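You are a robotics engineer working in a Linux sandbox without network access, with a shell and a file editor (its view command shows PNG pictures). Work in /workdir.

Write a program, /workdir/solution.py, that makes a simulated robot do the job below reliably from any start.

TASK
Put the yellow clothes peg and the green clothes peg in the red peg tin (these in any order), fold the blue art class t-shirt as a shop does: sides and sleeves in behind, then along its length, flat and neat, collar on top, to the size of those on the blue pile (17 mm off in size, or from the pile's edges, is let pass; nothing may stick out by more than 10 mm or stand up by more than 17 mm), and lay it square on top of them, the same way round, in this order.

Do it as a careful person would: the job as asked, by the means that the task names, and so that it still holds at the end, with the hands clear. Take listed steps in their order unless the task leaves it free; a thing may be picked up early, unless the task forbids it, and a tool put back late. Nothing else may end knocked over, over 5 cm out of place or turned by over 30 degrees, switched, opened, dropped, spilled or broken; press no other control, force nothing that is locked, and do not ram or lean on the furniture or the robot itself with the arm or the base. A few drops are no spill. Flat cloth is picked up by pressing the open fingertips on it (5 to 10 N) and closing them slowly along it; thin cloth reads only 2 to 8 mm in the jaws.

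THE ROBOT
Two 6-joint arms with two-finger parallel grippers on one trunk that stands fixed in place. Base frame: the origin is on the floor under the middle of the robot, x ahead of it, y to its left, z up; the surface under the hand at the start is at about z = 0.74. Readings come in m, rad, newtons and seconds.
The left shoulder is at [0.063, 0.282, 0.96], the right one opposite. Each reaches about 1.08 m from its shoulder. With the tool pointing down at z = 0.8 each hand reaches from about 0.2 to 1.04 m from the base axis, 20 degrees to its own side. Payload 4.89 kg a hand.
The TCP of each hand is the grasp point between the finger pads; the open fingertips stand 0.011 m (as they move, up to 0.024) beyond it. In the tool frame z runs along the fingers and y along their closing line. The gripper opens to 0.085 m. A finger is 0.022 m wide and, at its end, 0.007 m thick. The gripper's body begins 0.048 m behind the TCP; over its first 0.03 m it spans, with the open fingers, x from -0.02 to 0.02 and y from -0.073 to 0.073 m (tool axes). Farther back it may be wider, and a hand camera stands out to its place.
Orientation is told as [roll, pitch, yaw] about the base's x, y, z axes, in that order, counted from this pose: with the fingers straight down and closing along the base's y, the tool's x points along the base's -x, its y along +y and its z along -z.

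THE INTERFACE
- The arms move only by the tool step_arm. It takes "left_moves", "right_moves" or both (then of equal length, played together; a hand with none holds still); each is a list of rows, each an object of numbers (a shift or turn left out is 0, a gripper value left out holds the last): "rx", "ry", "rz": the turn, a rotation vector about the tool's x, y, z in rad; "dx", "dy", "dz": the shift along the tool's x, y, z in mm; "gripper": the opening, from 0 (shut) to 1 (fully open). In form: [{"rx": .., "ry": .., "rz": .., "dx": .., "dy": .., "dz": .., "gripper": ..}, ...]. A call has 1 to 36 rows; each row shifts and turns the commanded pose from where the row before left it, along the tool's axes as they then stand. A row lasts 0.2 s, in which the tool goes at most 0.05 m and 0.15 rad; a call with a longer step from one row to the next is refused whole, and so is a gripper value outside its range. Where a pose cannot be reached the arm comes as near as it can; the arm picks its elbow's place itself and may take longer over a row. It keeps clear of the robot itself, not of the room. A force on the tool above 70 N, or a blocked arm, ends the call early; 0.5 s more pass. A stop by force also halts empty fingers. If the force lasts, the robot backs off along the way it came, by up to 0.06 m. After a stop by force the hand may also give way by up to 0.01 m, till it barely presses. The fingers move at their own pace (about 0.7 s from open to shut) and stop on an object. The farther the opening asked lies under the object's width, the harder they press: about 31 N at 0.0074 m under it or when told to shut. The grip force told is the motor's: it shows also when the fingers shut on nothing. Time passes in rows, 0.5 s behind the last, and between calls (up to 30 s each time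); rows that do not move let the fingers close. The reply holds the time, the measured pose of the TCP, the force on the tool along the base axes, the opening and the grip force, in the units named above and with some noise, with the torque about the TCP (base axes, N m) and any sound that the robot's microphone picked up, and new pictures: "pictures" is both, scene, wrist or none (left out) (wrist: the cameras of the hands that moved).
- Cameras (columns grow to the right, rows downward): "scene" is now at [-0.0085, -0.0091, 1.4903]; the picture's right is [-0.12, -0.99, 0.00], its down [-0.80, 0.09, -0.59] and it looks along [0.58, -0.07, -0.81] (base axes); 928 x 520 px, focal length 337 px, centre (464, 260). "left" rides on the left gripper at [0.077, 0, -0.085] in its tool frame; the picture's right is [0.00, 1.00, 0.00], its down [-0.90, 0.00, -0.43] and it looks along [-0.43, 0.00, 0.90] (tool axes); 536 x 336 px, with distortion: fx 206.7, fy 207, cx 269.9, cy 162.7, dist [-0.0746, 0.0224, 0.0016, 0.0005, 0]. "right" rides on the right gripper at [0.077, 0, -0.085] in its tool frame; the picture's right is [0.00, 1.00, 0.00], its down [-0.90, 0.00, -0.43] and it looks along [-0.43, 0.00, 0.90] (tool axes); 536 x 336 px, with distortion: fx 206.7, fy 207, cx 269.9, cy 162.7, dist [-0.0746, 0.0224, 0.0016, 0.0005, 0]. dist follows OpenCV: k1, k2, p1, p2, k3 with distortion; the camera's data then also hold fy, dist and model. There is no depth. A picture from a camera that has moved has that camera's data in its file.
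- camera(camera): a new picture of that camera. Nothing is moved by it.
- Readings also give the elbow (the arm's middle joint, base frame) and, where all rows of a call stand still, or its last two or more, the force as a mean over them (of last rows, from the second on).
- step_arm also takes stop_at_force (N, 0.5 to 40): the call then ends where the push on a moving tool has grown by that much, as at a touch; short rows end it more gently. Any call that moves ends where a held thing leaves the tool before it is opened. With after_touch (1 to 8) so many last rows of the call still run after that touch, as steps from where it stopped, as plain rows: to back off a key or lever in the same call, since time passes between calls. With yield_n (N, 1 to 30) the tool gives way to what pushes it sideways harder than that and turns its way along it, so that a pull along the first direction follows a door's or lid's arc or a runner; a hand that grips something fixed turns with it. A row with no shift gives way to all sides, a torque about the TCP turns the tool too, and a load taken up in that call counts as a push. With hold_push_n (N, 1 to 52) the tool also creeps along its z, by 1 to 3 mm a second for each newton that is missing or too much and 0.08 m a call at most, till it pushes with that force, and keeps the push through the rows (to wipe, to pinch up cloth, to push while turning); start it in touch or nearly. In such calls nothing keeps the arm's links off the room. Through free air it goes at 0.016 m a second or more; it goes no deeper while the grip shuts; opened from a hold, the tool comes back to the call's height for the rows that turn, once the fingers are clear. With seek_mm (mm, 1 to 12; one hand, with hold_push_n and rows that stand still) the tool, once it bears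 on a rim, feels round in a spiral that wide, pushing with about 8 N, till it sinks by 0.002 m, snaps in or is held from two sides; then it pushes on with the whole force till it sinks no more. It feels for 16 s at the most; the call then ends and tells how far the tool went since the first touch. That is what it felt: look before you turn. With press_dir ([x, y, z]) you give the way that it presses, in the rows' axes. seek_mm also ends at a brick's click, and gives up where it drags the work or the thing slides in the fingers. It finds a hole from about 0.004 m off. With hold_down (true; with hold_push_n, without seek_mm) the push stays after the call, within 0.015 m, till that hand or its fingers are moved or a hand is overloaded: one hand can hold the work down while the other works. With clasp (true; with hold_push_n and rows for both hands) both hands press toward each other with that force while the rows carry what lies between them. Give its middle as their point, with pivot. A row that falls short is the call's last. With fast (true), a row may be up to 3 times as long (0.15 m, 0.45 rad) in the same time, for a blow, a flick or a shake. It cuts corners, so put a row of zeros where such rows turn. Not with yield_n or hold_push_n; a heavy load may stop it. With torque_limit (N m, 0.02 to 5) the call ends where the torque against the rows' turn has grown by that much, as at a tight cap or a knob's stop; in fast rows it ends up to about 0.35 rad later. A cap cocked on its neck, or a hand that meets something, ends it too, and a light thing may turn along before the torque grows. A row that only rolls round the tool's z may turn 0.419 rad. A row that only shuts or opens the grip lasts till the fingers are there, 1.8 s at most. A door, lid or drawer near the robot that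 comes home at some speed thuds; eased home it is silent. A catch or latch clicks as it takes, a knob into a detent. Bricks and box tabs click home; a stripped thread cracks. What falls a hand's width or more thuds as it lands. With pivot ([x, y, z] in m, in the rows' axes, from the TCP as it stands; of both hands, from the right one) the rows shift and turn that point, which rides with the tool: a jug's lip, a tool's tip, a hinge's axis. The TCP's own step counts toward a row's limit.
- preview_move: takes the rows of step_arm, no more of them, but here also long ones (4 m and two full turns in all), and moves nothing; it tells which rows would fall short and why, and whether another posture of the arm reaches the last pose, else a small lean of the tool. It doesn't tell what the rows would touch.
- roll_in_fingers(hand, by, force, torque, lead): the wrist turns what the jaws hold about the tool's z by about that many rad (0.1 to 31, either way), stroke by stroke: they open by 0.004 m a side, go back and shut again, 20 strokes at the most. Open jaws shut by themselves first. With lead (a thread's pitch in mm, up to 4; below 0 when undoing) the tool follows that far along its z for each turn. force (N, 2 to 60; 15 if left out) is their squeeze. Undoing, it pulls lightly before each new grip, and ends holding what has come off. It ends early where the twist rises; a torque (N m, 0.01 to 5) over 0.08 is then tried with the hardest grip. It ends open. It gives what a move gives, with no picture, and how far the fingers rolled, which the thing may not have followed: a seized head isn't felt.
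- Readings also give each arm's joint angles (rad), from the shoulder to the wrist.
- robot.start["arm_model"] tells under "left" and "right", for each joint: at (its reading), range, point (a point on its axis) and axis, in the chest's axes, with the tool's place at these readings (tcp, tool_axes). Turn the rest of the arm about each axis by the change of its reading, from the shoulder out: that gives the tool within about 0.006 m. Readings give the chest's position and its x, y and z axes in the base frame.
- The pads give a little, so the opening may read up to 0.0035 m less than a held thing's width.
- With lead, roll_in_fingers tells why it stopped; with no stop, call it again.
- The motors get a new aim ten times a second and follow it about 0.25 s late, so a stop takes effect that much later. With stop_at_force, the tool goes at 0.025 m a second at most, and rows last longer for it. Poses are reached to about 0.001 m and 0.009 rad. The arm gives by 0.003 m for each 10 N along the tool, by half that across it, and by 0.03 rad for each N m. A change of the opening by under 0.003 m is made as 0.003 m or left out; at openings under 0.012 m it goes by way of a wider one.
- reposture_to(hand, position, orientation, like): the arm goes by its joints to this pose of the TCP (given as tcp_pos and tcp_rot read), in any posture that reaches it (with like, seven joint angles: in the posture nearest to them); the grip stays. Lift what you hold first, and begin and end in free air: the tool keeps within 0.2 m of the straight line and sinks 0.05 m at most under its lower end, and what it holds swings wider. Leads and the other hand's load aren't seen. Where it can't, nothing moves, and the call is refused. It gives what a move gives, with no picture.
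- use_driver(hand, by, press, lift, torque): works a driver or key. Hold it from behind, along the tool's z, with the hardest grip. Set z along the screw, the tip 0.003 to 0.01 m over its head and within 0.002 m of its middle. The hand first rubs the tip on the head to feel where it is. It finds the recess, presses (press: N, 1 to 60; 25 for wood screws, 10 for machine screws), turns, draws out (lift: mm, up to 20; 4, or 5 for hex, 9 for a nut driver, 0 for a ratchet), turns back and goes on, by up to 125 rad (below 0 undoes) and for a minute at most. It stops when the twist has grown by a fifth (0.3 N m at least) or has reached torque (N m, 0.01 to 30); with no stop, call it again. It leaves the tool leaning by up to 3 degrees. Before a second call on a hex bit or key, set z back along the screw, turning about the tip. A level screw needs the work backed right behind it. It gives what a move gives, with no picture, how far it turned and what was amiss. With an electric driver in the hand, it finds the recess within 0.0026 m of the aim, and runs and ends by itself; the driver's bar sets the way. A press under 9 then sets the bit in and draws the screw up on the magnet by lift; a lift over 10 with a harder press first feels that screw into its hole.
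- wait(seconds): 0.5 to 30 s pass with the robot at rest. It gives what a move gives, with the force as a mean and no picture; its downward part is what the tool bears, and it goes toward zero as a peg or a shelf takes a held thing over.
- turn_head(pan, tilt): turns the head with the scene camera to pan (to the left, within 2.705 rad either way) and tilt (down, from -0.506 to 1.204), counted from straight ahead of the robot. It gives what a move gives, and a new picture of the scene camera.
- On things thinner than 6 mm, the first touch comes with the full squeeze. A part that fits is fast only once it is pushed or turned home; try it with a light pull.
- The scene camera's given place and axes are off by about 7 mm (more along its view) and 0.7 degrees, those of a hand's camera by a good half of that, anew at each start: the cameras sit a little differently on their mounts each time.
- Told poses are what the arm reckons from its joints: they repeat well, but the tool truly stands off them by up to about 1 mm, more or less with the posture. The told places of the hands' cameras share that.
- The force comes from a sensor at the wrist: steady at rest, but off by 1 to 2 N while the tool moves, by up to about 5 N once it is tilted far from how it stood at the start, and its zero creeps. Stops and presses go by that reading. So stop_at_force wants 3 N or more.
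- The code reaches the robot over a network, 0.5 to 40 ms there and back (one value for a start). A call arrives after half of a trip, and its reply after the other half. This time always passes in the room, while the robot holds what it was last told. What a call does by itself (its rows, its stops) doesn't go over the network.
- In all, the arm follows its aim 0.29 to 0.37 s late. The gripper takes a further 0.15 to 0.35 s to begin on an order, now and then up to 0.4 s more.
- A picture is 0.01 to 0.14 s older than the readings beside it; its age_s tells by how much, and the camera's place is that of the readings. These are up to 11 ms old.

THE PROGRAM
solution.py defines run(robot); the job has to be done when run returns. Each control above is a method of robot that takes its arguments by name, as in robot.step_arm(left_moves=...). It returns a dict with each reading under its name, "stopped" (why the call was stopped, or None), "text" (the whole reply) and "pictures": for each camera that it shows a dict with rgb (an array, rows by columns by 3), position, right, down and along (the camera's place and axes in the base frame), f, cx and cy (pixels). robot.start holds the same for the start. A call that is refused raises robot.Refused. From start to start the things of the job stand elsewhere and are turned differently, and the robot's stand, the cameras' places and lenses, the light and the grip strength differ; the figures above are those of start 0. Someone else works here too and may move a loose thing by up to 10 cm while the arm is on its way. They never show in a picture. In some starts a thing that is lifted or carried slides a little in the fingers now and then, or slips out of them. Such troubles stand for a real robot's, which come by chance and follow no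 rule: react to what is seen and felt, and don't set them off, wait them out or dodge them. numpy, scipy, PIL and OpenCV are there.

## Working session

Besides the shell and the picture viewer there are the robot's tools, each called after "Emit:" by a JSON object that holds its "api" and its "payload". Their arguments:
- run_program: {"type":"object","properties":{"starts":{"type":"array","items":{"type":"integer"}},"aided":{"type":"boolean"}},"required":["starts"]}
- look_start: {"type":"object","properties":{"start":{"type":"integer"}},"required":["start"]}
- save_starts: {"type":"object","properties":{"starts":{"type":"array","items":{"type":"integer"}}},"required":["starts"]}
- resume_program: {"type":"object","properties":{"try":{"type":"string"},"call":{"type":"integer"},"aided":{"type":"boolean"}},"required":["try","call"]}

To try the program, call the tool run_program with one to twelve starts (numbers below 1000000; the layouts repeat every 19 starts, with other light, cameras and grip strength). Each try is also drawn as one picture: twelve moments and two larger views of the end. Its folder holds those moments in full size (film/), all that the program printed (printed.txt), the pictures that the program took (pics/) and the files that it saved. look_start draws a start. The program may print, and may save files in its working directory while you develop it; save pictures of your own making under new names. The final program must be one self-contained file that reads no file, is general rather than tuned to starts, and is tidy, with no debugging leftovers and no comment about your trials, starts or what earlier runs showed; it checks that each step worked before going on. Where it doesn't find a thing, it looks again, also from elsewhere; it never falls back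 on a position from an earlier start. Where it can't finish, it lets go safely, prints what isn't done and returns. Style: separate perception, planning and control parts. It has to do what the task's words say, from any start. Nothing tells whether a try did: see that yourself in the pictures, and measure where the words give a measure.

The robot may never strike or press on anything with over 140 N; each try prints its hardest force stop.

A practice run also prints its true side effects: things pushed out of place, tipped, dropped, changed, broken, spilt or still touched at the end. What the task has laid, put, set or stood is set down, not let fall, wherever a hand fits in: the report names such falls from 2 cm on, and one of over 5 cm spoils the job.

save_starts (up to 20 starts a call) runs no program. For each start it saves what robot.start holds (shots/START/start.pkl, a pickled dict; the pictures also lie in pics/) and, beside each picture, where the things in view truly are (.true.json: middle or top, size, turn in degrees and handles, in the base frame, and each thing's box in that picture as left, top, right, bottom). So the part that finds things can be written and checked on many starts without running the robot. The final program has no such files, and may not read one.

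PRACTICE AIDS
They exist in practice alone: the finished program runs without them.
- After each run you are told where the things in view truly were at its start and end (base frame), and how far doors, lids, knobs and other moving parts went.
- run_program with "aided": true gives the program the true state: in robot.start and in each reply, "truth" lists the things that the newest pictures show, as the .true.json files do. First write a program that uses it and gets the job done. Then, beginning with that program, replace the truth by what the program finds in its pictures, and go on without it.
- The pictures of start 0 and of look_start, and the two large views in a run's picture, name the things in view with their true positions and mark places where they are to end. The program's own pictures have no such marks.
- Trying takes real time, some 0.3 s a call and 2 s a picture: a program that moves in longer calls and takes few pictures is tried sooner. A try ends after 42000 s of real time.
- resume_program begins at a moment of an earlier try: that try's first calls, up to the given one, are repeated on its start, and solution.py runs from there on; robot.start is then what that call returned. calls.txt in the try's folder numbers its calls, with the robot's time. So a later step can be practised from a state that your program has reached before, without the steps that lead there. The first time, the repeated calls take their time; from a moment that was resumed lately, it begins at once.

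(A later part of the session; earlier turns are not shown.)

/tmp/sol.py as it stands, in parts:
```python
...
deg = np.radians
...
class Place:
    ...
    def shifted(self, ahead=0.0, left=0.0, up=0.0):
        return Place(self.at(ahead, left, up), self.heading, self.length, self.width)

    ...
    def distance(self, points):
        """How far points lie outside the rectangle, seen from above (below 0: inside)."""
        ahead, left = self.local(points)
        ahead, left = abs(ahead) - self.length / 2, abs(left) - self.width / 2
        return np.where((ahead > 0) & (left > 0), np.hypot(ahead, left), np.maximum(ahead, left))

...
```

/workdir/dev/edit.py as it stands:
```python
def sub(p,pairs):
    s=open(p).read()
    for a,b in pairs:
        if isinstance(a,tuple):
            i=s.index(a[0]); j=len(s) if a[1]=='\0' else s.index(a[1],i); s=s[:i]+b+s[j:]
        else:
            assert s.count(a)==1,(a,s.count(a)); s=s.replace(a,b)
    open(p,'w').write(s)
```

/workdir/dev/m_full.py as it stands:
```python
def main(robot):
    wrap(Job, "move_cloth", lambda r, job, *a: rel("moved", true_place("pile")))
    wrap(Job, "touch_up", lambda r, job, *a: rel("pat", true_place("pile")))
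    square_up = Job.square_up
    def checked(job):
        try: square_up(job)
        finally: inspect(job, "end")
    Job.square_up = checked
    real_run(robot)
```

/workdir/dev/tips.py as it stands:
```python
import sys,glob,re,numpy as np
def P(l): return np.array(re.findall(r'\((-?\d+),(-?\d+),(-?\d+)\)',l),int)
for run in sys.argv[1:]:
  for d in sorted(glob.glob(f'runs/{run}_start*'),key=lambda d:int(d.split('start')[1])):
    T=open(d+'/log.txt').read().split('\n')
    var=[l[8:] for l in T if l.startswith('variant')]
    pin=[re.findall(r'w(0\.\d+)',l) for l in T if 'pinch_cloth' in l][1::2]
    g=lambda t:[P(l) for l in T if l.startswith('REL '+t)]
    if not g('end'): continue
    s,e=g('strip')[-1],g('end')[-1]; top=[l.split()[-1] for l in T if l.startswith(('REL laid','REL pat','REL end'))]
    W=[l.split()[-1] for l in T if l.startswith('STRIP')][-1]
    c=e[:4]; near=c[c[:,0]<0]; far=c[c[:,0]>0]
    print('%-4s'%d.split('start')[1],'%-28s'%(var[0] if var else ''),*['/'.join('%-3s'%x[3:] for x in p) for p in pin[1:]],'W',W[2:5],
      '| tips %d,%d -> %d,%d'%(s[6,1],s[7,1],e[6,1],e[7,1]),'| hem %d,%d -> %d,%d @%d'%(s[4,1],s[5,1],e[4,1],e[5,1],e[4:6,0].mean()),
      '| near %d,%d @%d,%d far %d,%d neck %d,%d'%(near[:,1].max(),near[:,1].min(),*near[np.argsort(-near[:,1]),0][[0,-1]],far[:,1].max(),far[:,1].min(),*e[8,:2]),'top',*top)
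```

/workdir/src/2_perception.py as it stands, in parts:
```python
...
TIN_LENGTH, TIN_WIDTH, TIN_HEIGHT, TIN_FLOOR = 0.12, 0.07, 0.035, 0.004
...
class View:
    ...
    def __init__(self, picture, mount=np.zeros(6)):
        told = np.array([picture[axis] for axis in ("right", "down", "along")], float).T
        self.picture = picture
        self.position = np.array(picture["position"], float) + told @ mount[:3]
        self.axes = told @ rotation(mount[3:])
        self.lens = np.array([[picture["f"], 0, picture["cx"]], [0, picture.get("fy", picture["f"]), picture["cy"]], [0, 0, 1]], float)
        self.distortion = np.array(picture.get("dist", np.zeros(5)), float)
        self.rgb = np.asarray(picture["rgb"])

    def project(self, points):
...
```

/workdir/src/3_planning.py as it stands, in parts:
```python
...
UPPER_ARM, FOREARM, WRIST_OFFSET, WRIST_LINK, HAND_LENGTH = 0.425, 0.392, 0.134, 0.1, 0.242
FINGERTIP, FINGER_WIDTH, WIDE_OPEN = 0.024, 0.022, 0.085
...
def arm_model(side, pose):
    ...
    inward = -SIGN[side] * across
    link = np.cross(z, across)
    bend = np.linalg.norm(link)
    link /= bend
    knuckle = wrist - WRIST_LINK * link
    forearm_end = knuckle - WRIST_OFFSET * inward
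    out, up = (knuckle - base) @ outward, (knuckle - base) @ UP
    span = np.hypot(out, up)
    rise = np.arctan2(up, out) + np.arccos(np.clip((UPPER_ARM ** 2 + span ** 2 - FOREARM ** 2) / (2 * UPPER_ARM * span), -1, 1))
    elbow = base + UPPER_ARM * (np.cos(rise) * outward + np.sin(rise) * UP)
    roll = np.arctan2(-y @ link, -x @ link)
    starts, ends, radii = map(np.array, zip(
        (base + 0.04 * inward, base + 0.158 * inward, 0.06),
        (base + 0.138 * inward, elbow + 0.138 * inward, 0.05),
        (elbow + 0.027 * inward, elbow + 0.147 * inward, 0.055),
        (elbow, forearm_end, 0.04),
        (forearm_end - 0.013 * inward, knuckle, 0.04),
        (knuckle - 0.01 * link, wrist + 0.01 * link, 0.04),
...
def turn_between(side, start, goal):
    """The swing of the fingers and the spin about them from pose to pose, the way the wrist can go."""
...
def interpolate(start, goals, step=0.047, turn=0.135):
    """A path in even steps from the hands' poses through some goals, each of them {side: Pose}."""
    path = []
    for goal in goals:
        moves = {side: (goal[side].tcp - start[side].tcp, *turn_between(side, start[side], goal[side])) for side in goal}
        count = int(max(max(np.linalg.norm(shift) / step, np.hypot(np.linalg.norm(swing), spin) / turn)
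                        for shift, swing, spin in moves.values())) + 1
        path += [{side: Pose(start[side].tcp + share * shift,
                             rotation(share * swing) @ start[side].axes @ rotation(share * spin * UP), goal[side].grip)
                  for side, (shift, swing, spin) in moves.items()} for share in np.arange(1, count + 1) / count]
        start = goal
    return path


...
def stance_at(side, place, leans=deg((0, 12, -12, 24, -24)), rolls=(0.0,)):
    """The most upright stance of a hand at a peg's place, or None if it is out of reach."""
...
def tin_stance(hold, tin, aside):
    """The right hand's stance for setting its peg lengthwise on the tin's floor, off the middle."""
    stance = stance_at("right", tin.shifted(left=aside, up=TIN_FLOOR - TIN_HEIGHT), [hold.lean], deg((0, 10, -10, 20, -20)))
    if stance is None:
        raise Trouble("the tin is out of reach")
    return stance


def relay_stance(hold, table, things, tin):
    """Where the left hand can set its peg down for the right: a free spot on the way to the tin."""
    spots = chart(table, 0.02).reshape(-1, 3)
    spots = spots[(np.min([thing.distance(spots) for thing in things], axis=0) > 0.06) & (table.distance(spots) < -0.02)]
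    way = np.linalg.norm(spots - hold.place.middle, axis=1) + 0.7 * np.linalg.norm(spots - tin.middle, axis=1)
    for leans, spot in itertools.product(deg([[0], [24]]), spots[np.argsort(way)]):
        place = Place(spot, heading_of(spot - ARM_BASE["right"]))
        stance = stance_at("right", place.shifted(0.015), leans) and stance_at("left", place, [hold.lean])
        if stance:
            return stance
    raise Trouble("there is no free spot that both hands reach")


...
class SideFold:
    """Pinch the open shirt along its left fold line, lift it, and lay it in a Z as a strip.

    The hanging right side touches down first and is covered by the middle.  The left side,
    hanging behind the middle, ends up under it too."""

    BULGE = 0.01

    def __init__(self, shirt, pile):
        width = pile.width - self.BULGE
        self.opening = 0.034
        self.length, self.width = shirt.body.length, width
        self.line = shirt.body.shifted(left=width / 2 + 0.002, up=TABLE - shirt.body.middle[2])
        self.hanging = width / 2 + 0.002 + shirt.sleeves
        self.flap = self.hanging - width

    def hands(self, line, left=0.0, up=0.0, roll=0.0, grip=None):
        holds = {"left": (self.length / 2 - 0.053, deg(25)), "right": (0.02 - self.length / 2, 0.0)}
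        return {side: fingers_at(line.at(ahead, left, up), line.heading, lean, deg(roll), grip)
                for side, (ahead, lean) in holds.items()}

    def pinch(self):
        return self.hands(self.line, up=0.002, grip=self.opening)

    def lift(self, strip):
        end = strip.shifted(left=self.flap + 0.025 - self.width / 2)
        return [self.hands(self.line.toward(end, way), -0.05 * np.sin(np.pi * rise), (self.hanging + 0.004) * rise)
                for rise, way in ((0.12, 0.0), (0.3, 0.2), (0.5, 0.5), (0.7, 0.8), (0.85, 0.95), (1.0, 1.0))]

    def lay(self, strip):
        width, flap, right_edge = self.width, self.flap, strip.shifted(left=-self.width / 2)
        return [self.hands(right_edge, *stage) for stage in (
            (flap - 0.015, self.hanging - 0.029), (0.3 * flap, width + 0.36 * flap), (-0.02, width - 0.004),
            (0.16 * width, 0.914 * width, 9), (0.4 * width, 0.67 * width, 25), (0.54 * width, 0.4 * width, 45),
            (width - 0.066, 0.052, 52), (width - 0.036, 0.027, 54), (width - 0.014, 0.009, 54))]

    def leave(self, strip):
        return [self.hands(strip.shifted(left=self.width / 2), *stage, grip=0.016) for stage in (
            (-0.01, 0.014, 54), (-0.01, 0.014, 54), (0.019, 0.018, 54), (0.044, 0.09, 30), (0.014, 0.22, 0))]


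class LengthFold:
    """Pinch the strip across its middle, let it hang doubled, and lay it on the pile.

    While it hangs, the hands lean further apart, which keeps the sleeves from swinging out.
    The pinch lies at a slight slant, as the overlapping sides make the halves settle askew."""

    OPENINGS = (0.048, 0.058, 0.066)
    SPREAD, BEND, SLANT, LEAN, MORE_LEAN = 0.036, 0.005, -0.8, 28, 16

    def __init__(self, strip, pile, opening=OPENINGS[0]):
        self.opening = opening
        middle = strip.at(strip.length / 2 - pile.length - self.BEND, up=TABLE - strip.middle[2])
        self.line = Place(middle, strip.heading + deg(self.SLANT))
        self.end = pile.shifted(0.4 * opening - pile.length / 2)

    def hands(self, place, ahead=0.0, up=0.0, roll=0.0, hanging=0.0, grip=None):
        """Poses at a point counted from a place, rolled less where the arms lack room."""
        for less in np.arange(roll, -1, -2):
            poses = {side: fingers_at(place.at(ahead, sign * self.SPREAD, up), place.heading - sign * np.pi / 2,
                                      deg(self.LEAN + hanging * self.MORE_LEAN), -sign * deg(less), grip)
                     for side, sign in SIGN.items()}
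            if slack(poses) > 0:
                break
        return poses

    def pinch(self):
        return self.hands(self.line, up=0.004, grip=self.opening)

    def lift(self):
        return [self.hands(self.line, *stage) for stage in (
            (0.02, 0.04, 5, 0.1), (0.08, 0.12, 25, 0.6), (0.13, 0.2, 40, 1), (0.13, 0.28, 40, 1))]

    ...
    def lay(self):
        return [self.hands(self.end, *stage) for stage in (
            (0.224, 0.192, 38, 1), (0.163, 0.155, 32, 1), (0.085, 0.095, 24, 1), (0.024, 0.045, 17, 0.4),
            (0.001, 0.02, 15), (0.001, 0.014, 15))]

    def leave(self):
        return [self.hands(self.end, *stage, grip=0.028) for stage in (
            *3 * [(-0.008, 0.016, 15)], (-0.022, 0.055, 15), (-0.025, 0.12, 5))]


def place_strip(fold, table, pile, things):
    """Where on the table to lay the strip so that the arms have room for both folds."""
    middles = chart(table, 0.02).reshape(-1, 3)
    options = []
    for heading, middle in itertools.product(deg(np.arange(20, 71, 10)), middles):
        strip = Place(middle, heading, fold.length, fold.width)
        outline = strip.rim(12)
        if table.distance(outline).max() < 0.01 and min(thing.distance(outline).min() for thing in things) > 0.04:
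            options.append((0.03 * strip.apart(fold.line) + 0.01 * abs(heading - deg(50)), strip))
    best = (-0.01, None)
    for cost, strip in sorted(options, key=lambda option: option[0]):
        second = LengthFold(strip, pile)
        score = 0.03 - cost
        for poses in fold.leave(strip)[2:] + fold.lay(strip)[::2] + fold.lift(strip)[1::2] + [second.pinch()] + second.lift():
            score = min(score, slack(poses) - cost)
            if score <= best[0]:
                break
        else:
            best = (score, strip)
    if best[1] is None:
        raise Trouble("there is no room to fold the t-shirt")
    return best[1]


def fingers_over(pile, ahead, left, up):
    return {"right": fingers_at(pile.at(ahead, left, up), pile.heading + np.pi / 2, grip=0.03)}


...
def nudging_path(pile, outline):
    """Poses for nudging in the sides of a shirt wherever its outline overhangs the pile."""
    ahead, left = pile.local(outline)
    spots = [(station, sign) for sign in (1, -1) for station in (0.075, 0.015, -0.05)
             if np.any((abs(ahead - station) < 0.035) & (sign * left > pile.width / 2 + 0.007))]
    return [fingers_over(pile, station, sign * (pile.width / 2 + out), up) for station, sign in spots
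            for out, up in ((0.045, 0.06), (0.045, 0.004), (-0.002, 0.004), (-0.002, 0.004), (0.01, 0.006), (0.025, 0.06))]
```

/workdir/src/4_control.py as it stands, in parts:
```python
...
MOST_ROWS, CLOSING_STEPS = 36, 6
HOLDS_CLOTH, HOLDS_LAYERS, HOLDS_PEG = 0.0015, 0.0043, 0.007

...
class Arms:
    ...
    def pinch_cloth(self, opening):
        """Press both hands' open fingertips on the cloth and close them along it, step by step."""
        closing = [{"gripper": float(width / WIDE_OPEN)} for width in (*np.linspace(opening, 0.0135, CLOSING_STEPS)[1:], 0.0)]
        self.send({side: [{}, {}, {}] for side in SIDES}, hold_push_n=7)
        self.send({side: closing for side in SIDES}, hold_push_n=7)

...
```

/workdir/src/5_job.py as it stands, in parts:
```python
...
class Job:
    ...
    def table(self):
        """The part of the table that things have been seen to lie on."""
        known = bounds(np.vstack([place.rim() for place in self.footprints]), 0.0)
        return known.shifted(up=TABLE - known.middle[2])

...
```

```bash
cd /workdir && python - <<'E'
import sys; sys.path.insert(0,'dev')
from edit import sub
sub('src/2_perception.py',[
('''        self.lens = np.array([[picture["f"], 0, picture["cx"]], [0, picture.get("fy", picture["f"]), picture["cy"]], [0, 0, 1]], float)
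''','''        self.lens = np.array([[picture["f"], 0, picture["cx"]],
                              [0, picture.get("fy", picture["f"]), picture["cy"]],
                              [0, 0, 1]], float)
'''),
])
sub('src/3_planning.py',[
('''    rise = np.arctan2(up, out) + np.arccos(np.clip((UPPER_ARM ** 2 + span ** 2 - FOREARM ** 2) / (2 * UPPER_ARM * span), -1, 1))
''','''    cosine = (UPPER_ARM ** 2 + span ** 2 - FOREARM ** 2) / (2 * UPPER_ARM * span)
    rise = np.arctan2(up, out) + np.arccos(np.clip(cosine, -1, 1))
'''),
('''        moves = {side: (goal[side].tcp - start[side].tcp, *turn_between(side, start[side], goal[side])) for side in goal}
''','''        moves = {side: (pose.tcp - start[side].tcp, *turn_between(side, start[side], pose))
                 for side, pose in goal.items()}
'''),
('''    stance = stance_at("right", tin.shifted(left=aside, up=TIN_FLOOR - TIN_HEIGHT), [hold.lean], deg((0, 10, -10, 20, -20)))
''','''    floor = tin.shifted(left=aside, up=TIN_FLOOR - TIN_HEIGHT)
    stance = stance_at("right", floor, [hold.lean], deg((0, 10, -10, 20, -20)))
'''),
('''    spots = spots[(np.min([thing.distance(spots) for thing in things], axis=0) > 0.06) & (table.distance(spots) < -0.02)]
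''','''    clearance = np.min([thing.distance(spots) for thing in things], axis=0)
    spots = spots[(clearance > 0.06) & (table.distance(spots) < -0.02)]
'''),
('''        score = 0.03 - cost
        for poses in fold.leave(strip)[2:] + fold.lay(strip)[::2] + fold.lift(strip)[1::2] + [second.pinch()] + second.lift():
''','''        stages = fold.leave(strip)[2:] + fold.lay(strip)[::2] + fold.lift(strip)[1::2]
        score = 0.03 - cost
        for poses in stages + [second.pinch()] + second.lift():
'''),
('''    return [fingers_over(pile, station, sign * (pile.width / 2 + out), up) for station, sign in spots
            for out, up in ((0.045, 0.06), (0.045, 0.004), (-0.002, 0.004), (-0.002, 0.004), (0.01, 0.006), (0.025, 0.06))]
''','''    nudge = ((0.045, 0.06), (0.045, 0.004), (-0.002, 0.004), (-0.002, 0.004), (0.01, 0.006), (0.025, 0.06))
    return [fingers_over(pile, station, sign * (pile.width / 2 + out), up)
            for station, sign in spots for out, up in nudge]
'''),
('''    BULGE = 0.01

''','''    BULGE = 0.01  # what the rounded folds add to the width

'''),
('''    def hands(self, line, left=0.0, up=0.0, roll=0.0, grip=None):
''','''    def hands(self, line, left=0.0, up=0.0, roll=0.0, grip=None):
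        """Poses at the shoulder and the hem, counted from a line and rolled by some degrees."""
'''),
('''    OPENINGS = (0.048, 0.058, 0.066)
    SPREAD, BEND, SLANT, LEAN, MORE_LEAN = 0.036, 0.005, -0.8, 28, 16
''','''    OPENINGS = (0.048, 0.058, 0.066)
    SPREAD = 0.036  # from the strip's middle line to each hand
    BEND = 0.005  # the length that the rounded fold takes up
    SLANT, LEAN, MORE_LEAN = deg((-0.8, 28, 16))
'''),
('strip.heading + deg(self.SLANT)','strip.heading + self.SLANT'),
('deg(self.LEAN + hanging * self.MORE_LEAN)','self.LEAN + hanging * self.MORE_LEAN'),
('"""Poses at a point counted from a place, rolled less where the arms lack room."""','"""Poses counted from a place and rolled by some degrees, or less where the arms lack room."""'),
])
sub('src/4_control.py',[
('''        closing = [{"gripper": float(width / WIDE_OPEN)} for width in (*np.linspace(opening, 0.0135, CLOSING_STEPS)[1:], 0.0)]
''','''        widths = [*np.linspace(opening, 0.0135, CLOSING_STEPS)[1:], 0.0]
        closing = [{"gripper": float(width / WIDE_OPEN)} for width in widths]
'''),
('HOLDS_CLOTH, HOLDS_LAYERS, HOLDS_PEG = 0.0015, 0.0043, 0.007','HOLDS_CLOTH, HOLDS_LAYERS, HOLDS_PEG = 0.0015, 0.0043, 0.007  # the least that the shut jaws then read'),
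])
E
awk 'length>120 {print FILENAME":"FNR": "length": "$0}' src/*.py; python dev/dry.py 0 5 8 9 12 2>&1 | sed 's/{.*end.: .//' | cut -c1-200; dev/build.sh dev/m_full.py
```

```text
0 t=270 calls 91 pics 34 cpu 3 Done: the pegs are in the tin and the t-shirt lies folded on the pile.'} []
5 t=305 calls 111 pics 38 cpu 10 Done: the pegs are in the tin and the t-shirt lies folded on the pile.'} []
8 t=299 calls 101 pics 36 cpu 3 Done: the pegs are in the tin and the t-shirt lies folded on the pile.'} ['call 62 move/move_cloth -0.002']
9 t=314 calls 111 pics 38 cpu 4 Done: the pegs are in the tin and the t-shirt lies folded on the pile.'} ['call 73 move/fold_sides -0.002']
12 t=280 calls 101 pics 36 cpu 2 Done: the pegs are in the tin and the t-shirt lies folded on the pile.'} []
1262 solution.py
```

Emit:
{"api": "run_program", "payload": {"starts": [1024,1025,1026,1027,1028,1029,1030,1031,1032,1033,1034,1035], "aided": true}}

```text
start 1024: the program ran to its end; ended at 359 s after 188 calls; force stops 0; side effects: none; picture: runs/027_start1024/film.png
truly, at the start (base frame, m): yellow clothes peg middle [0.678, 0.374, 0.748], turned 95.0 degrees; peg tin top [0.86, -0.345, 0.744], turned -90.0 degrees; green clothes peg middle [0.841, 0.404, 0.748], turned -154.0 degrees; blue art class t-shirt middle [0.793, 0.045, 0.742], its own corners (two of the hem, then the upper outer ends) [[0.548, 0.19, 0.742], [0.577, -0.141, 0.742], [0.929, -0.197, 0.742], [0.885, 0.306, 0.743]], the middle of its top edge [0.995, 0.062, 0.742], 100% lying open; folded blue t-shirt middle [0.658, -0.315, 0.771], turned -86.0 degrees; folded blue t-shirt middle [0.67, -0.308, 0.75], turned -89.0 degrees
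truly, at the end (base frame, m): yellow clothes peg middle [0.849, -0.348, 0.752], turned -88.0 degrees; peg tin top [0.858, -0.345, 0.744], turned -90.0 degrees; green clothes peg middle [0.869, -0.346, 0.752], turned 93.0 degrees; blue art class t-shirt middle [0.646, -0.317, 0.793], its own corners (two of the hem, then the upper outer ends) [[0.723, -0.291, 0.786], [0.745, -0.336, 0.789], [0.705, -0.282, 0.799], [0.691, -0.362, 0.796]], the middle of its top edge [0.759, -0.321, 0.783], 28% lying open; folded blue t-shirt middle [0.658, -0.315, 0.771], turned -86.0 degrees; folded blue t-shirt middle [0.67, -0.308, 0.75], turned -89.0 degrees
Done: the pegs are in the tin and the t-shirt lies folded on the pile.

start 1025: the program ran to its end; ended at 324 s after 173 calls; force stops 0; side effects: none; picture: runs/027_start1025/film.png
truly, at the start (base frame, m): yellow clothes peg middle [0.634, 0.398, 0.748], turned 44.0 degrees; peg tin top [0.86, -0.245, 0.744], turned -90.0 degrees; green clothes peg middle [0.744, 0.507, 0.748], turned 52.0 degrees; blue art class t-shirt middle [0.756, 0.161, 0.742], its own corners (two of the hem, then the upper outer ends) [[0.508, 0.302, 0.742], [0.543, -0.029, 0.742], [0.897, -0.078, 0.743], [0.844, 0.424, 0.743]], the middle of its top edge [0.958, 0.182, 0.742], 100% lying open; folded blue t-shirt middle [0.641, -0.238, 0.771], turned -105.0 degrees; folded blue t-shirt middle [0.65, -0.237, 0.75], turned -108.0 degrees; red peg tin middle [0.86, -0.245, 0.757], turned -90.0 degrees
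truly, at the end (base frame, m): yellow clothes peg middle [0.853, -0.242, 0.752], turned 89.0 degrees; peg tin top [0.861, -0.245, 0.744], turned -91.0 degrees; green clothes peg middle [0.88, -0.242, 0.753], turned 95.0 degrees; blue art class t-shirt middle [0.63, -0.233, 0.794], its own corners (two of the hem, then the upper outer ends) [[0.728, -0.222, 0.785], [0.706, -0.264, 0.792], [0.699, -0.21, 0.797], [0.659, -0.296, 0.802]], the middle of its top edge [0.737, -0.273, 0.783], 28% lying open; folded blue t-shirt middle [0.641, -0.238, 0.771], turned -105.0 degrees; folded blue t-shirt middle [0.65, -0.237, 0.75], turned -108.0 degrees
Done: the pegs are in the tin and the t-shirt lies folded on the pile.

start 1026: the program ran to its end; ended at 261 s after 138 calls; force stops 0; side effects: none; picture: runs/027_start1026/film.png
truly, at the start (base frame, m): yellow clothes peg middle [0.54, 0.363, 0.748], turned -123.0 degrees; peg tin top [0.71, -0.445, 0.744], turned -90.0 degrees; green clothes peg middle [0.496, 0.155, 0.748], turned 21.0 degrees; blue art class t-shirt middle [0.606, -0.039, 0.742], its own corners (two of the hem, then the upper outer ends) [[0.358, 0.102, 0.742], [0.393, -0.229, 0.742], [0.747, -0.278, 0.743], [0.694, 0.224, 0.743]], the middle of its top edge [0.808, -0.018, 0.742], 100% lying open; folded blue t-shirt middle [0.494, -0.389, 0.771], turned -82.0 degrees; folded blue t-shirt middle [0.506, -0.379, 0.75], turned -85.0 degrees; red peg tin middle [0.71, -0.445, 0.757], turned -90.0 degrees
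truly, at the end (base frame, m): yellow clothes peg middle [0.719, -0.451, 0.752], turned 91.0 degrees; peg tin top [0.711, -0.445, 0.744], turned -89.0 degrees; green clothes peg middle [0.701, -0.446, 0.752], turned -89.0 degrees; blue art class t-shirt middle [0.48, -0.392, 0.793], its own corners (two of the hem, then the upper outer ends) [[0.552, -0.366, 0.793], [0.569, -0.387, 0.788], [0.53, -0.366, 0.787], [0.531, -0.43, 0.796]], the middle of its top edge [0.595, -0.381, 0.783], 28% lying open; folded blue t-shirt middle [0.494, -0.389, 0.771], turned -82.0 degrees; folded blue t-shirt middle [0.506, -0.379, 0.75], turned -85.0 degrees; red peg tin middle [0.711, -0.445, 0.757], turned -89.0 degrees
Done: the pegs are in the tin and the t-shirt lies folded on the pile.

start 1027: the program ran to its end; ended at 260 s after 138 calls; force stops 0; side effects: none; picture: runs/027_start1027/film.png
truly, at the start (base frame, m): yellow clothes peg middle [0.49, 0.319, 0.748], turned -61.0 degrees; peg tin top [0.81, -0.445, 0.744], turned -90.0 degrees; green clothes peg middle [0.647, 0.219, 0.748], turned 124.0 degrees; blue art class t-shirt middle [0.706, -0.039, 0.742], its own corners (two of the hem, then the upper outer ends) [[0.458, 0.102, 0.742], [0.493, -0.229, 0.742], [0.847, -0.278, 0.743], [0.794, 0.224, 0.743]], the middle of its top edge [0.908, -0.018, 0.742], 100% lying open; folded blue t-shirt middle [0.584, -0.368, 0.771], turned -95.0 degrees; folded blue t-shirt middle [0.594, -0.371, 0.75], turned -98.0 degrees
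truly, at the end (base frame, m): yellow clothes peg middle [0.797, -0.445, 0.752], turned 90.0 degrees; peg tin top [0.808, -0.445, 0.744], turned -90.0 degrees; green clothes peg middle [0.816, -0.448, 0.752], turned -90.0 degrees; blue art class t-shirt middle [0.574, -0.361, 0.795], its own corners (two of the hem, then the upper outer ends) [[0.654, -0.356, 0.791], [0.644, -0.375, 0.791], [0.629, -0.354, 0.788], [0.62, -0.412, 0.801]], the middle of its top edge [0.692, -0.371, 0.783], 28% lying open; folded blue t-shirt middle [0.584, -0.368, 0.771], turned -95.0 degrees; folded blue t-shirt middle [0.594, -0.371, 0.75], turned -98.0 degrees; red peg tin middle [0.808, -0.445, 0.757], turned -90.0 degrees
Done: the pegs are in the tin and the t-shirt lies folded on the pile.

start 1028: the program ran to its end; ended at 290 s after 153 calls; force stops 0; side effects: none; picture: runs/027_start1028/film.png
truly, at the start (base frame, m): yellow clothes peg middle [0.624, 0.39, 0.748], turned -131.0 degrees; peg tin top [0.81, -0.345, 0.744], turned -90.0 degrees; green clothes peg middle [0.783, 0.415, 0.748], turned -69.0 degrees; blue art class t-shirt middle [0.732, 0.047, 0.742], its own corners (two of the hem, then the upper outer ends) [[0.48, 0.18, 0.742], [0.526, -0.15, 0.742], [0.88, -0.187, 0.743], [0.811, 0.313, 0.743]], the middle of its top edge [0.933, 0.075, 0.742], 100% lying open; folded blue t-shirt middle [0.611, -0.296, 0.771], turned -80.0 degrees; folded blue t-shirt middle [0.622, -0.284, 0.75], turned -83.0 degrees
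truly, at the end (base frame, m): yellow clothes peg middle [0.799, -0.353, 0.752], turned 86.0 degrees; peg tin top [0.812, -0.345, 0.744], turned -89.0 degrees; green clothes peg middle [0.821, -0.349, 0.752], turned -91.0 degrees; blue art class t-shirt middle [0.598, -0.301, 0.794], its own corners (two of the hem, then the upper outer ends) [[0.68, -0.258, 0.787], [0.691, -0.3, 0.788], [0.639, -0.242, 0.796], [0.643, -0.334, 0.799]], the middle of its top edge [0.711, -0.288, 0.783], 28% lying open; folded blue t-shirt middle [0.611, -0.296, 0.771], turned -80.0 degrees; folded blue t-shirt middle [0.622, -0.284, 0.75], turned -83.0 degrees; red peg tin middle [0.812, -0.345, 0.757], turned -89.0 degrees
Done: the pegs are in the tin and the t-shirt lies folded on the pile.

start 1029: the program ran to its end; ended at 288 s after 153 calls; force stops 0; side effects: none; picture: runs/027_start1029/film.png
truly, at the start (base frame, m): yellow clothes peg middle [0.534, 0.413, 0.748], turned -97.0 degrees; peg tin top [0.86, -0.295, 0.744], turned -90.0 degrees; green clothes peg middle [0.816, 0.453, 0.748], turned 172.0 degrees; blue art class t-shirt middle [0.784, 0.099, 0.742], its own corners (two of the hem, then the upper outer ends) [[0.539, 0.244, 0.742], [0.568, -0.087, 0.742], [0.92, -0.143, 0.743], [0.876, 0.36, 0.743]], the middle of its top edge [0.986, 0.116, 0.742], 100% lying open; folded blue t-shirt middle [0.627, -0.307, 0.771], turned -93.0 degrees; folded blue t-shirt middle [0.637, -0.306, 0.75], turned -95.0 degrees
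truly, at the end (base frame, m): yellow clothes peg middle [0.846, -0.301, 0.752], turned 89.0 degrees; peg tin top [0.856, -0.295, 0.744], turned -90.0 degrees; green clothes peg middle [0.878, -0.295, 0.753], turned 90.0 degrees; blue art class t-shirt middle [0.614, -0.306, 0.795], its own corners (two of the hem, then the upper outer ends) [[0.714, -0.262, 0.789], [0.702, -0.309, 0.788], [0.668, -0.254, 0.797], [0.649, -0.351, 0.799]], the middle of its top edge [0.73, -0.314, 0.783], 27% lying open; folded blue t-shirt middle [0.627, -0.307, 0.771], turned -93.0 degrees; folded blue t-shirt middle [0.637, -0.306, 0.75], turned -95.0 degrees
Done: the pegs are in the tin and the t-shirt lies folded on the pile.

start 1030: the program ran to its end; ended at 295 s after 153 calls; force stops 0; side effects: none; picture: runs/027_start1030/film.png
truly, at the start (base frame, m): yellow clothes peg middle [0.643, 0.248, 0.748], turned 174.0 degrees; peg tin top [0.86, -0.395, 0.744], turned -90.0 degrees; green clothes peg middle [0.752, 0.34, 0.748], turned -152.0 degrees; blue art class t-shirt middle [0.756, 0.011, 0.742], its own corners (two of the hem, then the upper outer ends) [[0.508, 0.152, 0.742], [0.543, -0.179, 0.742], [0.897, -0.228, 0.743], [0.844, 0.274, 0.743]], the middle of its top edge [0.958, 0.032, 0.742], 100% lying open; folded blue t-shirt middle [0.622, -0.405, 0.771], turned -93.0 degrees; folded blue t-shirt middle [0.632, -0.405, 0.75], turned -96.0 degrees; red peg tin middle [0.86, -0.395, 0.757], turned -90.0 degrees
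truly, at the end (base frame, m): yellow clothes peg middle [0.847, -0.4, 0.752], turned 91.0 degrees; peg tin top [0.856, -0.395, 0.744], turned -89.0 degrees; green clothes peg middle [0.877, -0.396, 0.753], turned 95.0 degrees; blue art class t-shirt middle [0.605, -0.406, 0.794], its own corners (two of the hem, then the upper outer ends) [[0.703, -0.374, 0.789], [0.691, -0.427, 0.786], [0.672, -0.364, 0.797], [0.641, -0.461, 0.799]], the middle of its top edge [0.72, -0.409, 0.783], 27% lying open; folded blue t-shirt middle [0.618, -0.404, 0.771], turned -93.0 degrees; folded blue t-shirt middle [0.628, -0.404, 0.75], turned -96.0 degrees; red peg tin middle [0.856, -0.395, 0.757], turned -89.0 degrees
Done: the pegs are in the tin and the t-shirt lies folded on the pile.

start 1031: the program ran to its end; ended at 312 s after 168 calls; force stops 0; side effects: none; picture: runs/027_start1031/film.png
truly, at the start (base frame, m): yellow clothes peg middle [0.629, 0.566, 0.748], turned -178.0 degrees; peg tin top [0.81, -0.245, 0.744], turned -90.0 degrees; green clothes peg middle [0.861, 0.486, 0.748], turned 175.0 degrees; blue art class t-shirt middle [0.756, 0.175, 0.742], its own corners (two of the hem, then the upper outer ends) [[0.505, 0.309, 0.742], [0.549, -0.021, 0.742], [0.903, -0.06, 0.743], [0.836, 0.44, 0.743]], the middle of its top edge [0.957, 0.202, 0.742], 100% lying open; folded blue t-shirt middle [0.58, -0.187, 0.771], turned -97.0 degrees; folded blue t-shirt middle [0.59, -0.191, 0.75], turned -100.0 degrees; red peg tin middle [0.81, -0.245, 0.757], turned -90.0 degrees
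truly, at the end (base frame, m): yellow clothes peg middle [0.8, -0.241, 0.752], turned -89.0 degrees; peg tin top [0.811, -0.245, 0.744], turned -90.0 degrees; green clothes peg middle [0.827, -0.242, 0.753], turned -89.0 degrees; blue art class t-shirt middle [0.683, 0.181, 0.747], its own corners (two of the hem, then the upper outer ends) [[0.527, 0.03, 0.742], [0.563, 0.006, 0.741], [0.695, 0.307, 0.741], [0.775, 0.23, 0.745]], the middle of its top edge [0.802, 0.323, 0.742], 48% lying open; folded blue t-shirt middle [0.58, -0.187, 0.771], turned -97.0 degrees
Done: the pegs are in the tin and the t-shirt lies folded on the pile.

start 1032: the program ran to its end; ended at 326 s after 168 calls; force stops 0; side effects: none; picture: runs/027_start1032/film.png
truly, at the start (base frame, m): yellow clothes peg middle [0.572, 0.443, 0.748], turned 107.0 degrees; peg tin top [0.81, -0.245, 0.744], turned -90.0 degrees; green clothes peg middle [0.76, 0.544, 0.748], turned 133.0 degrees; blue art class t-shirt middle [0.761, 0.158, 0.742], its own corners (two of the hem, then the upper outer ends) [[0.513, 0.298, 0.742], [0.549, -0.033, 0.742], [0.903, -0.081, 0.743], [0.847, 0.421, 0.743]], the middle of its top edge [0.963, 0.18, 0.742], 100% lying open; folded blue t-shirt middle [0.579, -0.262, 0.771], turned -83.0 degrees; folded blue t-shirt middle [0.59, -0.253, 0.75], turned -86.0 degrees; red peg tin middle [0.81, -0.245, 0.757], turned -90.0 degrees
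truly, at the end (base frame, m): yellow clothes peg middle [0.801, -0.24, 0.752], turned 88.0 degrees; peg tin top [0.81, -0.244, 0.744], turned -91.0 degrees; green clothes peg middle [0.819, -0.244, 0.752], turned -90.0 degrees; blue art class t-shirt middle [0.564, -0.268, 0.793], its own corners (two of the hem, then the upper outer ends) [[0.649, -0.24, 0.791], [0.639, -0.271, 0.793], [0.619, -0.232, 0.792], [0.61, -0.283, 0.804]], the middle of its top edge [0.678, -0.259, 0.783], 28% lying open; folded blue t-shirt middle [0.579, -0.262, 0.771], turned -83.0 degrees; folded blue t-shirt middle [0.59, -0.253, 0.75], turned -86.0 degrees
Done: the pegs are in the tin and the t-shirt lies folded on the pile.

start 1033: the program ran to its end; ended at 296 s after 153 calls; force stops 0; side effects: none; picture: runs/027_start1033/film.png
truly, at the start (base frame, m): yellow clothes peg middle [0.677, 0.309, 0.748], turned -7.0 degrees; peg tin top [0.91, -0.345, 0.744], turned -90.0 degrees; green clothes peg middle [0.738, 0.432, 0.748], turned 125.0 degrees; blue art class t-shirt middle [0.797, 0.049, 0.742], its own corners (two of the hem, then the upper outer ends) [[0.543, 0.179, 0.742], [0.593, -0.15, 0.742], [0.949, -0.183, 0.743], [0.872, 0.316, 0.743]], the middle of its top edge [0.998, 0.08, 0.742], 100% lying open; folded blue t-shirt middle [0.676, -0.256, 0.771], turned -95.0 degrees; folded blue t-shirt middle [0.686, -0.258, 0.75], turned -98.0 degrees; red peg tin middle [0.91, -0.345, 0.757], turned -90.0 degrees
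truly, at the end (base frame, m): yellow clothes peg middle [0.9, -0.347, 0.752], turned -88.0 degrees; peg tin top [0.909, -0.344, 0.744], turned -89.0 degrees; green clothes peg middle [0.918, -0.344, 0.752], turned 92.0 degrees; blue art class t-shirt middle [0.665, -0.255, 0.794], its own corners (two of the hem, then the upper outer ends) [[0.757, -0.228, 0.787], [0.75, -0.292, 0.791], [0.724, -0.213, 0.8], [0.711, -0.306, 0.798]], the middle of its top edge [0.777, -0.27, 0.783], 28% lying open; folded blue t-shirt middle [0.676, -0.256, 0.771], turned -95.0 degrees; folded blue t-shirt middle [0.686, -0.258, 0.75], turned -98.0 degrees
Done: the pegs are in the tin and the t-shirt lies folded on the pile.

start 1034: the program ran to its end; ended at 301 s after 153 calls; force stops 0; side effects: none; picture: runs/027_start1034/film.png
truly, at the start (base frame, m): yellow clothes peg middle [0.65, 0.241, 0.748], turned -93.0 degrees; peg tin top [0.91, -0.395, 0.744], turned -90.0 degrees; green clothes peg middle [0.788, 0.31, 0.748], turned 137.0 degrees; blue art class t-shirt middle [0.806, 0.011, 0.742], its own corners (two of the hem, then the upper outer ends) [[0.558, 0.152, 0.742], [0.593, -0.179, 0.742], [0.947, -0.228, 0.743], [0.894, 0.274, 0.743]], the middle of its top edge [1.008, 0.032, 0.742], 100% lying open; folded blue t-shirt middle [0.691, -0.342, 0.771], turned -75.0 degrees; folded blue t-shirt middle [0.701, -0.329, 0.75], turned -78.0 degrees; red peg tin middle [0.91, -0.395, 0.757], turned -90.0 degrees
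truly, at the end (base frame, m): yellow clothes peg middle [0.898, -0.398, 0.752], turned 90.0 degrees; peg tin top [0.91, -0.395, 0.744], turned -89.0 degrees; green clothes peg middle [0.926, -0.397, 0.753], turned 83.0 degrees; blue art class t-shirt middle [0.679, -0.347, 0.794], its own corners (two of the hem, then the upper outer ends) [[0.759, -0.298, 0.789], [0.764, -0.336, 0.787], [0.721, -0.281, 0.791], [0.735, -0.373, 0.796]], the middle of its top edge [0.791, -0.329, 0.783], 28% lying open; folded blue t-shirt middle [0.689, -0.343, 0.771], turned -75.0 degrees; folded blue t-shirt middle [0.699, -0.33, 0.75], turned -78.0 degrees
Done: the pegs are in the tin and the t-shirt lies folded on the pile.

start 1035: the program ran to its end; ended at 288 s after 153 calls; force stops 0; side effects: none; picture: runs/027_start1035/film.png
truly, at the start (base frame, m): yellow clothes peg middle [0.636, 0.382, 0.748], turned 61.0 degrees; peg tin top [0.91, -0.295, 0.744], turned -90.0 degrees; green clothes peg middle [0.815, 0.398, 0.748], turned -35.0 degrees; blue art class t-shirt middle [0.852, 0.112, 0.742], its own corners (two of the hem, then the upper outer ends) [[0.615, 0.27, 0.742], [0.627, -0.063, 0.742], [0.976, -0.136, 0.743], [0.957, 0.369, 0.743]], the middle of its top edge [1.055, 0.12, 0.742], 100% lying open; folded blue t-shirt middle [0.68, -0.21, 0.771], turned -82.0 degrees; folded blue t-shirt middle [0.691, -0.199, 0.75], turned -85.0 degrees
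truly, at the end (base frame, m): yellow clothes peg middle [0.897, -0.3, 0.752], turned -89.0 degrees; peg tin top [0.908, -0.294, 0.744], turned -90.0 degrees; green clothes peg middle [0.927, -0.298, 0.753], turned -86.0 degrees; blue art class t-shirt middle [0.666, -0.213, 0.794], its own corners (two of the hem, then the upper outer ends) [[0.751, -0.178, 0.789], [0.748, -0.212, 0.798], [0.718, -0.169, 0.796], [0.715, -0.261, 0.797]], the middle of its top edge [0.781, -0.209, 0.783], 28% lying open; folded blue t-shirt middle [0.68, -0.21, 0.771], turned -82.0 degrees
Done: the pegs are in the tin and the t-shirt lies folded on the pile.
```

```bash
cd /workdir && python dev/tips.py 027 | sed 's/   */ /g'; grep -n -A40 "^STRIP" runs/027_start1031/log.txt | cut -c1-260 | head -40
```

```text
1024 064/064 W 180 | tips 62,-40 -> 29,-49 | hem 28,-26 -> 19,-27 @75 | near 84,-83 @-109,-113 far 86,-98 neck 100,-13 top 29 29 28 28 28 28
1025 073/059 W 179 | tips 66,-48 -> 42,-51 | hem 24,-30 -> 37,-8 @74 | near 86,-86 @-108,-106 far 90,-86 neck 101,-8 top 30 30
1026 072/072 W 175 | tips 68,-45 -> 17,-45 | hem 28,-16 -> 14,-8 @67 | near 85,-84 @-111,-115 far 93,-97 neck 101,-6 top 28 28
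1027 076/076 W 182 | tips 58,-39 -> 17,-40 | hem 30,-24 -> 18,-1 @64 | near 89,-88 @-107,-108 far 102,-69 neck 107,6 top 33 33
1028 068/052 W 175 | tips 67,-33 -> 48,-42 | hem 27,-18 -> 25,-17 @76 | near 76,-88 @-111,-108 far 87,-97 neck 99,-9 top 30 30
1029 064/064 W 174 | tips 68,-41 -> 55,-42 | hem 24,-17 -> 49,1 @79 | near 74,-83 @-115,-107 far 86,-90 neck 103,-1 top 31 31
1030 073/075 W 172 | tips 69,-44 -> 42,-55 | hem 24,-13 -> 34,-19 @78 | near 75,-86 @-115,-109 far 89,-99 neck 102,0 top 30 30
1031 201/257 W 173 | tips 71,-40 -> 504,437 | hem 25,-15 -> 208,189 @-59 | near 247,247 @-130,-130 far 571,155 neck 158,533 top -9 -9
1032 07 /081 W 178 | tips 69,-29 -> 24,-24 | hem 24,-18 -> 13,-16 @65 | near 75,-91 @-114,-117 far 90,-92 neck 98,-9 top 31 31
1033 068/068 W 180 | tips 64,-62 -> 47,-46 | hem 26,-32 -> 34,-29 @77 | near 88,-86 @-108,-109 far 93,-93 neck 101,-5 top 29 29
1034 067/064 W 171 | tips 76,-37 -> 51,-40 | hem 27,-14 -> 25,-12 @76 | near 84,-83 @-107,-114 far 86,-98 neck 102,-12 top 30 30
1035 052/052 W 181 | tips 65,-51 -> 35,-55 | hem 24,-35 -> 21,-11 @70 | near 86,-89 @-111,-109 far 85,-89 neck 100,-13 top 31 31
117:STRIP [0.6762, 0.1742, 0.748] 0.8796 0.4371 0.1735
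118-REL strip corners (-218,89,5) (-215,-86,5) (206,-84,0) (197,89,-3) own (-222,25,-6) (-216,-15,-7) (127,71,-7) (118,-40,-3) neck (208,0,-6) mid (11,0,-1) top 14
119-  #145 t=256.8 real=594 pinch_strip/travel 9 l [0.63, 0.1929, 0.8797] F[-0.1, -0.7, -0.4] w0.0476 r [0.7028, 0.1323, 0.8807] F[-1.2, 0.9, -2.5] w0.0485 
120-  #146 t=257.9 real=595 pinch/move 2 l [0.631, 0.1931, 0.7898] F[0.0, -0.7, -0.1] w0.0476 r [0.7036, 0.1312, 0.7907] F[-0.6, 0.8, -2.6] w0.0485 
121-  #147 t=259.2 real=611 pinch/move 3 l [0.6302, 0.1931, 0.7704] F[-0.1, -0.8, 0.1] w0.0476 r [0.702, 0.1323, 0.7705] F[-1.5, 0.5, -2.0] w0.0485 
122-  #148 t=260.5 real=636 pinch/pinch_cloth 3 l [0.6324, 0.1916, 0.7672] F[-2.1, 0.6, 5.7] w0.0479 r [0.7001, 0.1352, 0.7667] F[0.6, -2.5, 9.5] w0.0488 
123-  #149 t=263.0 real=691 pinch/pinch_cloth 6 l [0.6323, 0.1908, 0.7699] F[-0.7, -1.3, 3.4] w0.0201 r [0.7002, 0.1353, 0.7696] F[-0.8, 0.8, 0.0] w0.0257 STOP stopped in row 4 (right hand): the held thing left the tool; the commanded pose is now the
124-  #150 t=266.0 real=711 move_cloth/move 11 l [0.7001, 0.283, 1.0381] F[-1.2, -1.4, -2.3] w0.0196 r [0.7805, 0.2152, 1.0379] F[-0.7, 0.2, -5.1] w0.0204 
125-REL moved corners (-130,247,-29) (19,155,-40) (228,483,-36) (76,571,-35) own (-79,208,-40) (-40,189,-41) (53,504,-41) (142,437,-37) neck (158,533,-40) mid (57,377,-35) top -9
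126-  #151 t=270.8 real=714 move_cloth/move 16 l [0.7043, -0.1474, 1.0411] F[-0.6, -1.5, -2.0] w0.0196 r [0.6914, -0.253, 1.0413] F[0.6, -0.7, -1.3] w0.0204 
127-REL moved corners (-130,247,-29) (19,155,-40) (228,483,-36) (76,571,-35) own (-79,208,-40) (-40,189,-41) (53,504,-41) (142,437,-37) neck (158,533,-40) mid (57,377,-35) top -9
128-  #152 t=275.3 real=717 move_cloth/move 19 l [0.4852, -0.1275, 0.8219] F[-0.5, -1.0, 0.4] w0.0196 r [0.4728, -0.2189, 0.8215] F[0.2, -0.6, -0.5] w0.0204 
129-REL moved corners (-130,247,-29) (19,155,-40) (228,483,-36) (76,571,-35) own (-79,208,-40) (-40,189,-41) (53,504,-41) (142,437,-37) neck (158,533,-40) mid (57,377,-35) top -9
130-  #153 t=279.0 real=720 fold_onto_pile/move 10 l [0.4643, -0.1251, 0.9282] F[0.2, -0.9, -0.5] w0.0275 r [0.4529, -0.2188, 0.929] F[0.1, -0.3, -2.3] w0.0284 
131-  #154 t=282.7 real=722 touch_up/travel 15 l [0.5521, 0.5503, 1.0294] F[-0.3, -0.1, 0.9] w0.0275 r [0.6374, -0.1321, 0.9155] F[-0.8, 0.3, 0.1] w0.0313 
132-  #155 t=290.6 real=727 touch_up/move 36 r [0.5992, -0.2293, 0.8557] F[-0.3, 0.1, -0.3] w0.0313 
133-  #156 t=295.7 real=731 touch_up/move 22 r [0.595, -0.1876, 0.8555] F[-0.8, 0.2, -0.4] w0.0313 
134-REL pat corners (-130,247,-29) (19,155,-40) (228,483,-36) (76,571,-35) own (-79,208,-40) (-40,189,-41) (53,504,-41) (142,437,-37) neck (158,533,-40) mid (57,377,-35) top -9
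135-  #157 t=296.7 real=732 travel/move 1 r [0.5945, -0.1875, 0.8803] F[-0.6, 0.0, 0.4] w0.0313 
136-  #158 t=298.4 real=733 look/travel 5 l [0.5505, 0.5496, 1.0304] F[-0.2, -0.1, 0.5] w0.0275 r [0.5885, -0.1226, 1.0676] F[-1.0, 0.3, 0.6] w0.0313 
137-OUTLINE n 95 own frame -104.0 103.0 85.0 -85.0 true frame -104.0 103.0 86.0 -84.0 misfit 11.4
138-  #161 t=303.3 real=737 inspect/travel 15 l [0.6144, 0.1105, 0.9832] F[-0.5, -0.9, -0.7] w0.0852 r [0.5802, -0.1873, 0.972] F[-0.3, 0.6, 0.1] w0.0852 
139-  #162 t=304.8 real=738 inspect/move 4 l [0.6039, 0.0113, 0.8381] F[0.5, -0.9, -0.9] w0.0852 
140-pile [0.58, -0.187, 0.782] -0.12217304763960307
141-REL end corners (-130,247,-29) (19,155,-40) (228,483,-36) (76,571,-35) own (-79,208,-40) (-40,189,-41) (53,504,-41) (142,437,-37) neck (158,533,-40) mid (57,377,-35) top -9
142-  #167 t=308.5 real=741 inspect/move 4 l [0.6168, 0.1105, 0.9811] F[-0.3, -1.8, -1.3] w0.0852 
143-  #168 t=312.2 real=744 _run_code/travel 15 l [0.5499, 0.55, 1.0317] F[-0.2, -0.6, 0.8] w0.0852 r [0.5489, -0.5503, 1.0314] F[-0.3, 0.0, -0.3] w0.0852 
144-PRINT Done: the pegs are in the tin and the t-shirt lies folded on the pile.
```

View /workdir/runs/027_start1031/film.png

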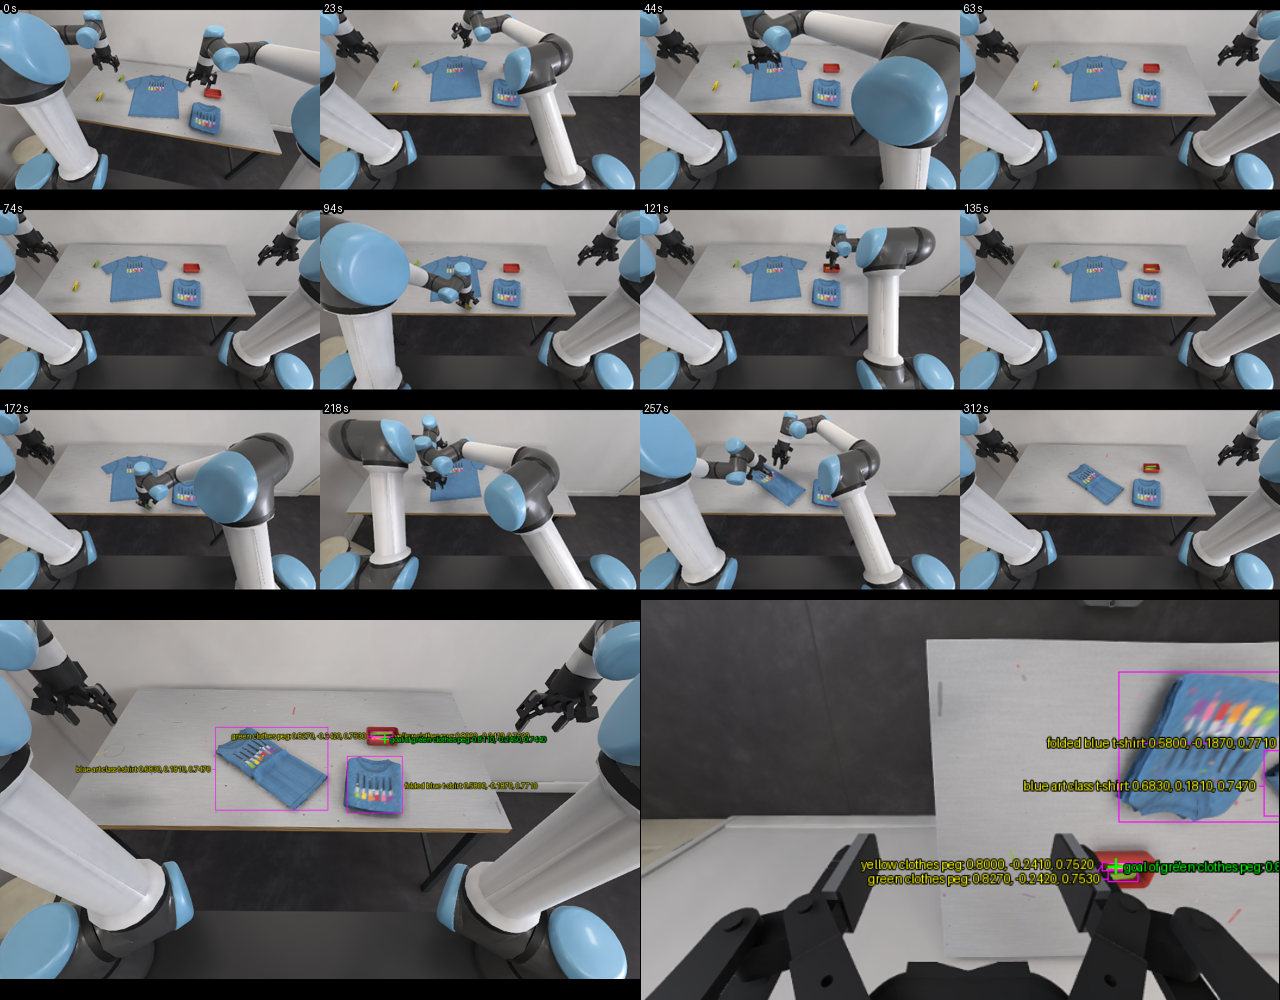

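```bash
cd /workdir && grep -H "STOP" runs/01[6-9]*/log.txt runs/02*/log.txt | sed -E 's/runs\/([0-9]+_start[0-9]+)\/log.txt: +#[0-9]+ t=[0-9.]+ real=[0-9]+ ([a-z_\/]+) .*STOP /\1 \2 /' | sed -E 's/[0-9]+\.[0-9]+/N/g; s/row [0-9]+/row/' | awk '{k=$2" "$3" "$4" "$5" "$6" "$7" "$8" "$9" "$10" "$11" "$12; c[k]++; e[k]=$1} END {for (k in c) print c[k], e[k], k}'; grep -H "NOTE" runs/02*/log.txt | sed 's/.*NOTE//' | sed -E 's/[0-9]+(\.[0-9]+)?/N/g' | cut -c1-110 | sort | uniq -c | sort -rn | head; sed -n '/^147\|^148\|^149\|^150\|^144\|^145/p' runs/027_start1031/calls.txt; python dev/rep2.py 027 end
```

```text
10 027_start1035 relay_peg/lower stopped in row (left hand): the force on the tool
1 027_start1031 pinch/pinch_cloth stopped in row (right hand): the held thing left the
78 027_start1035 set_peg_in_tin/lower stopped in row (right hand): the force on the tool
144 254.2 s camera
145 256.8 s step_arm
147 259.2 s step_arm
148 260.5 s step_arm
149 263.0 s step_arm
150 266.0 s step_arm
```

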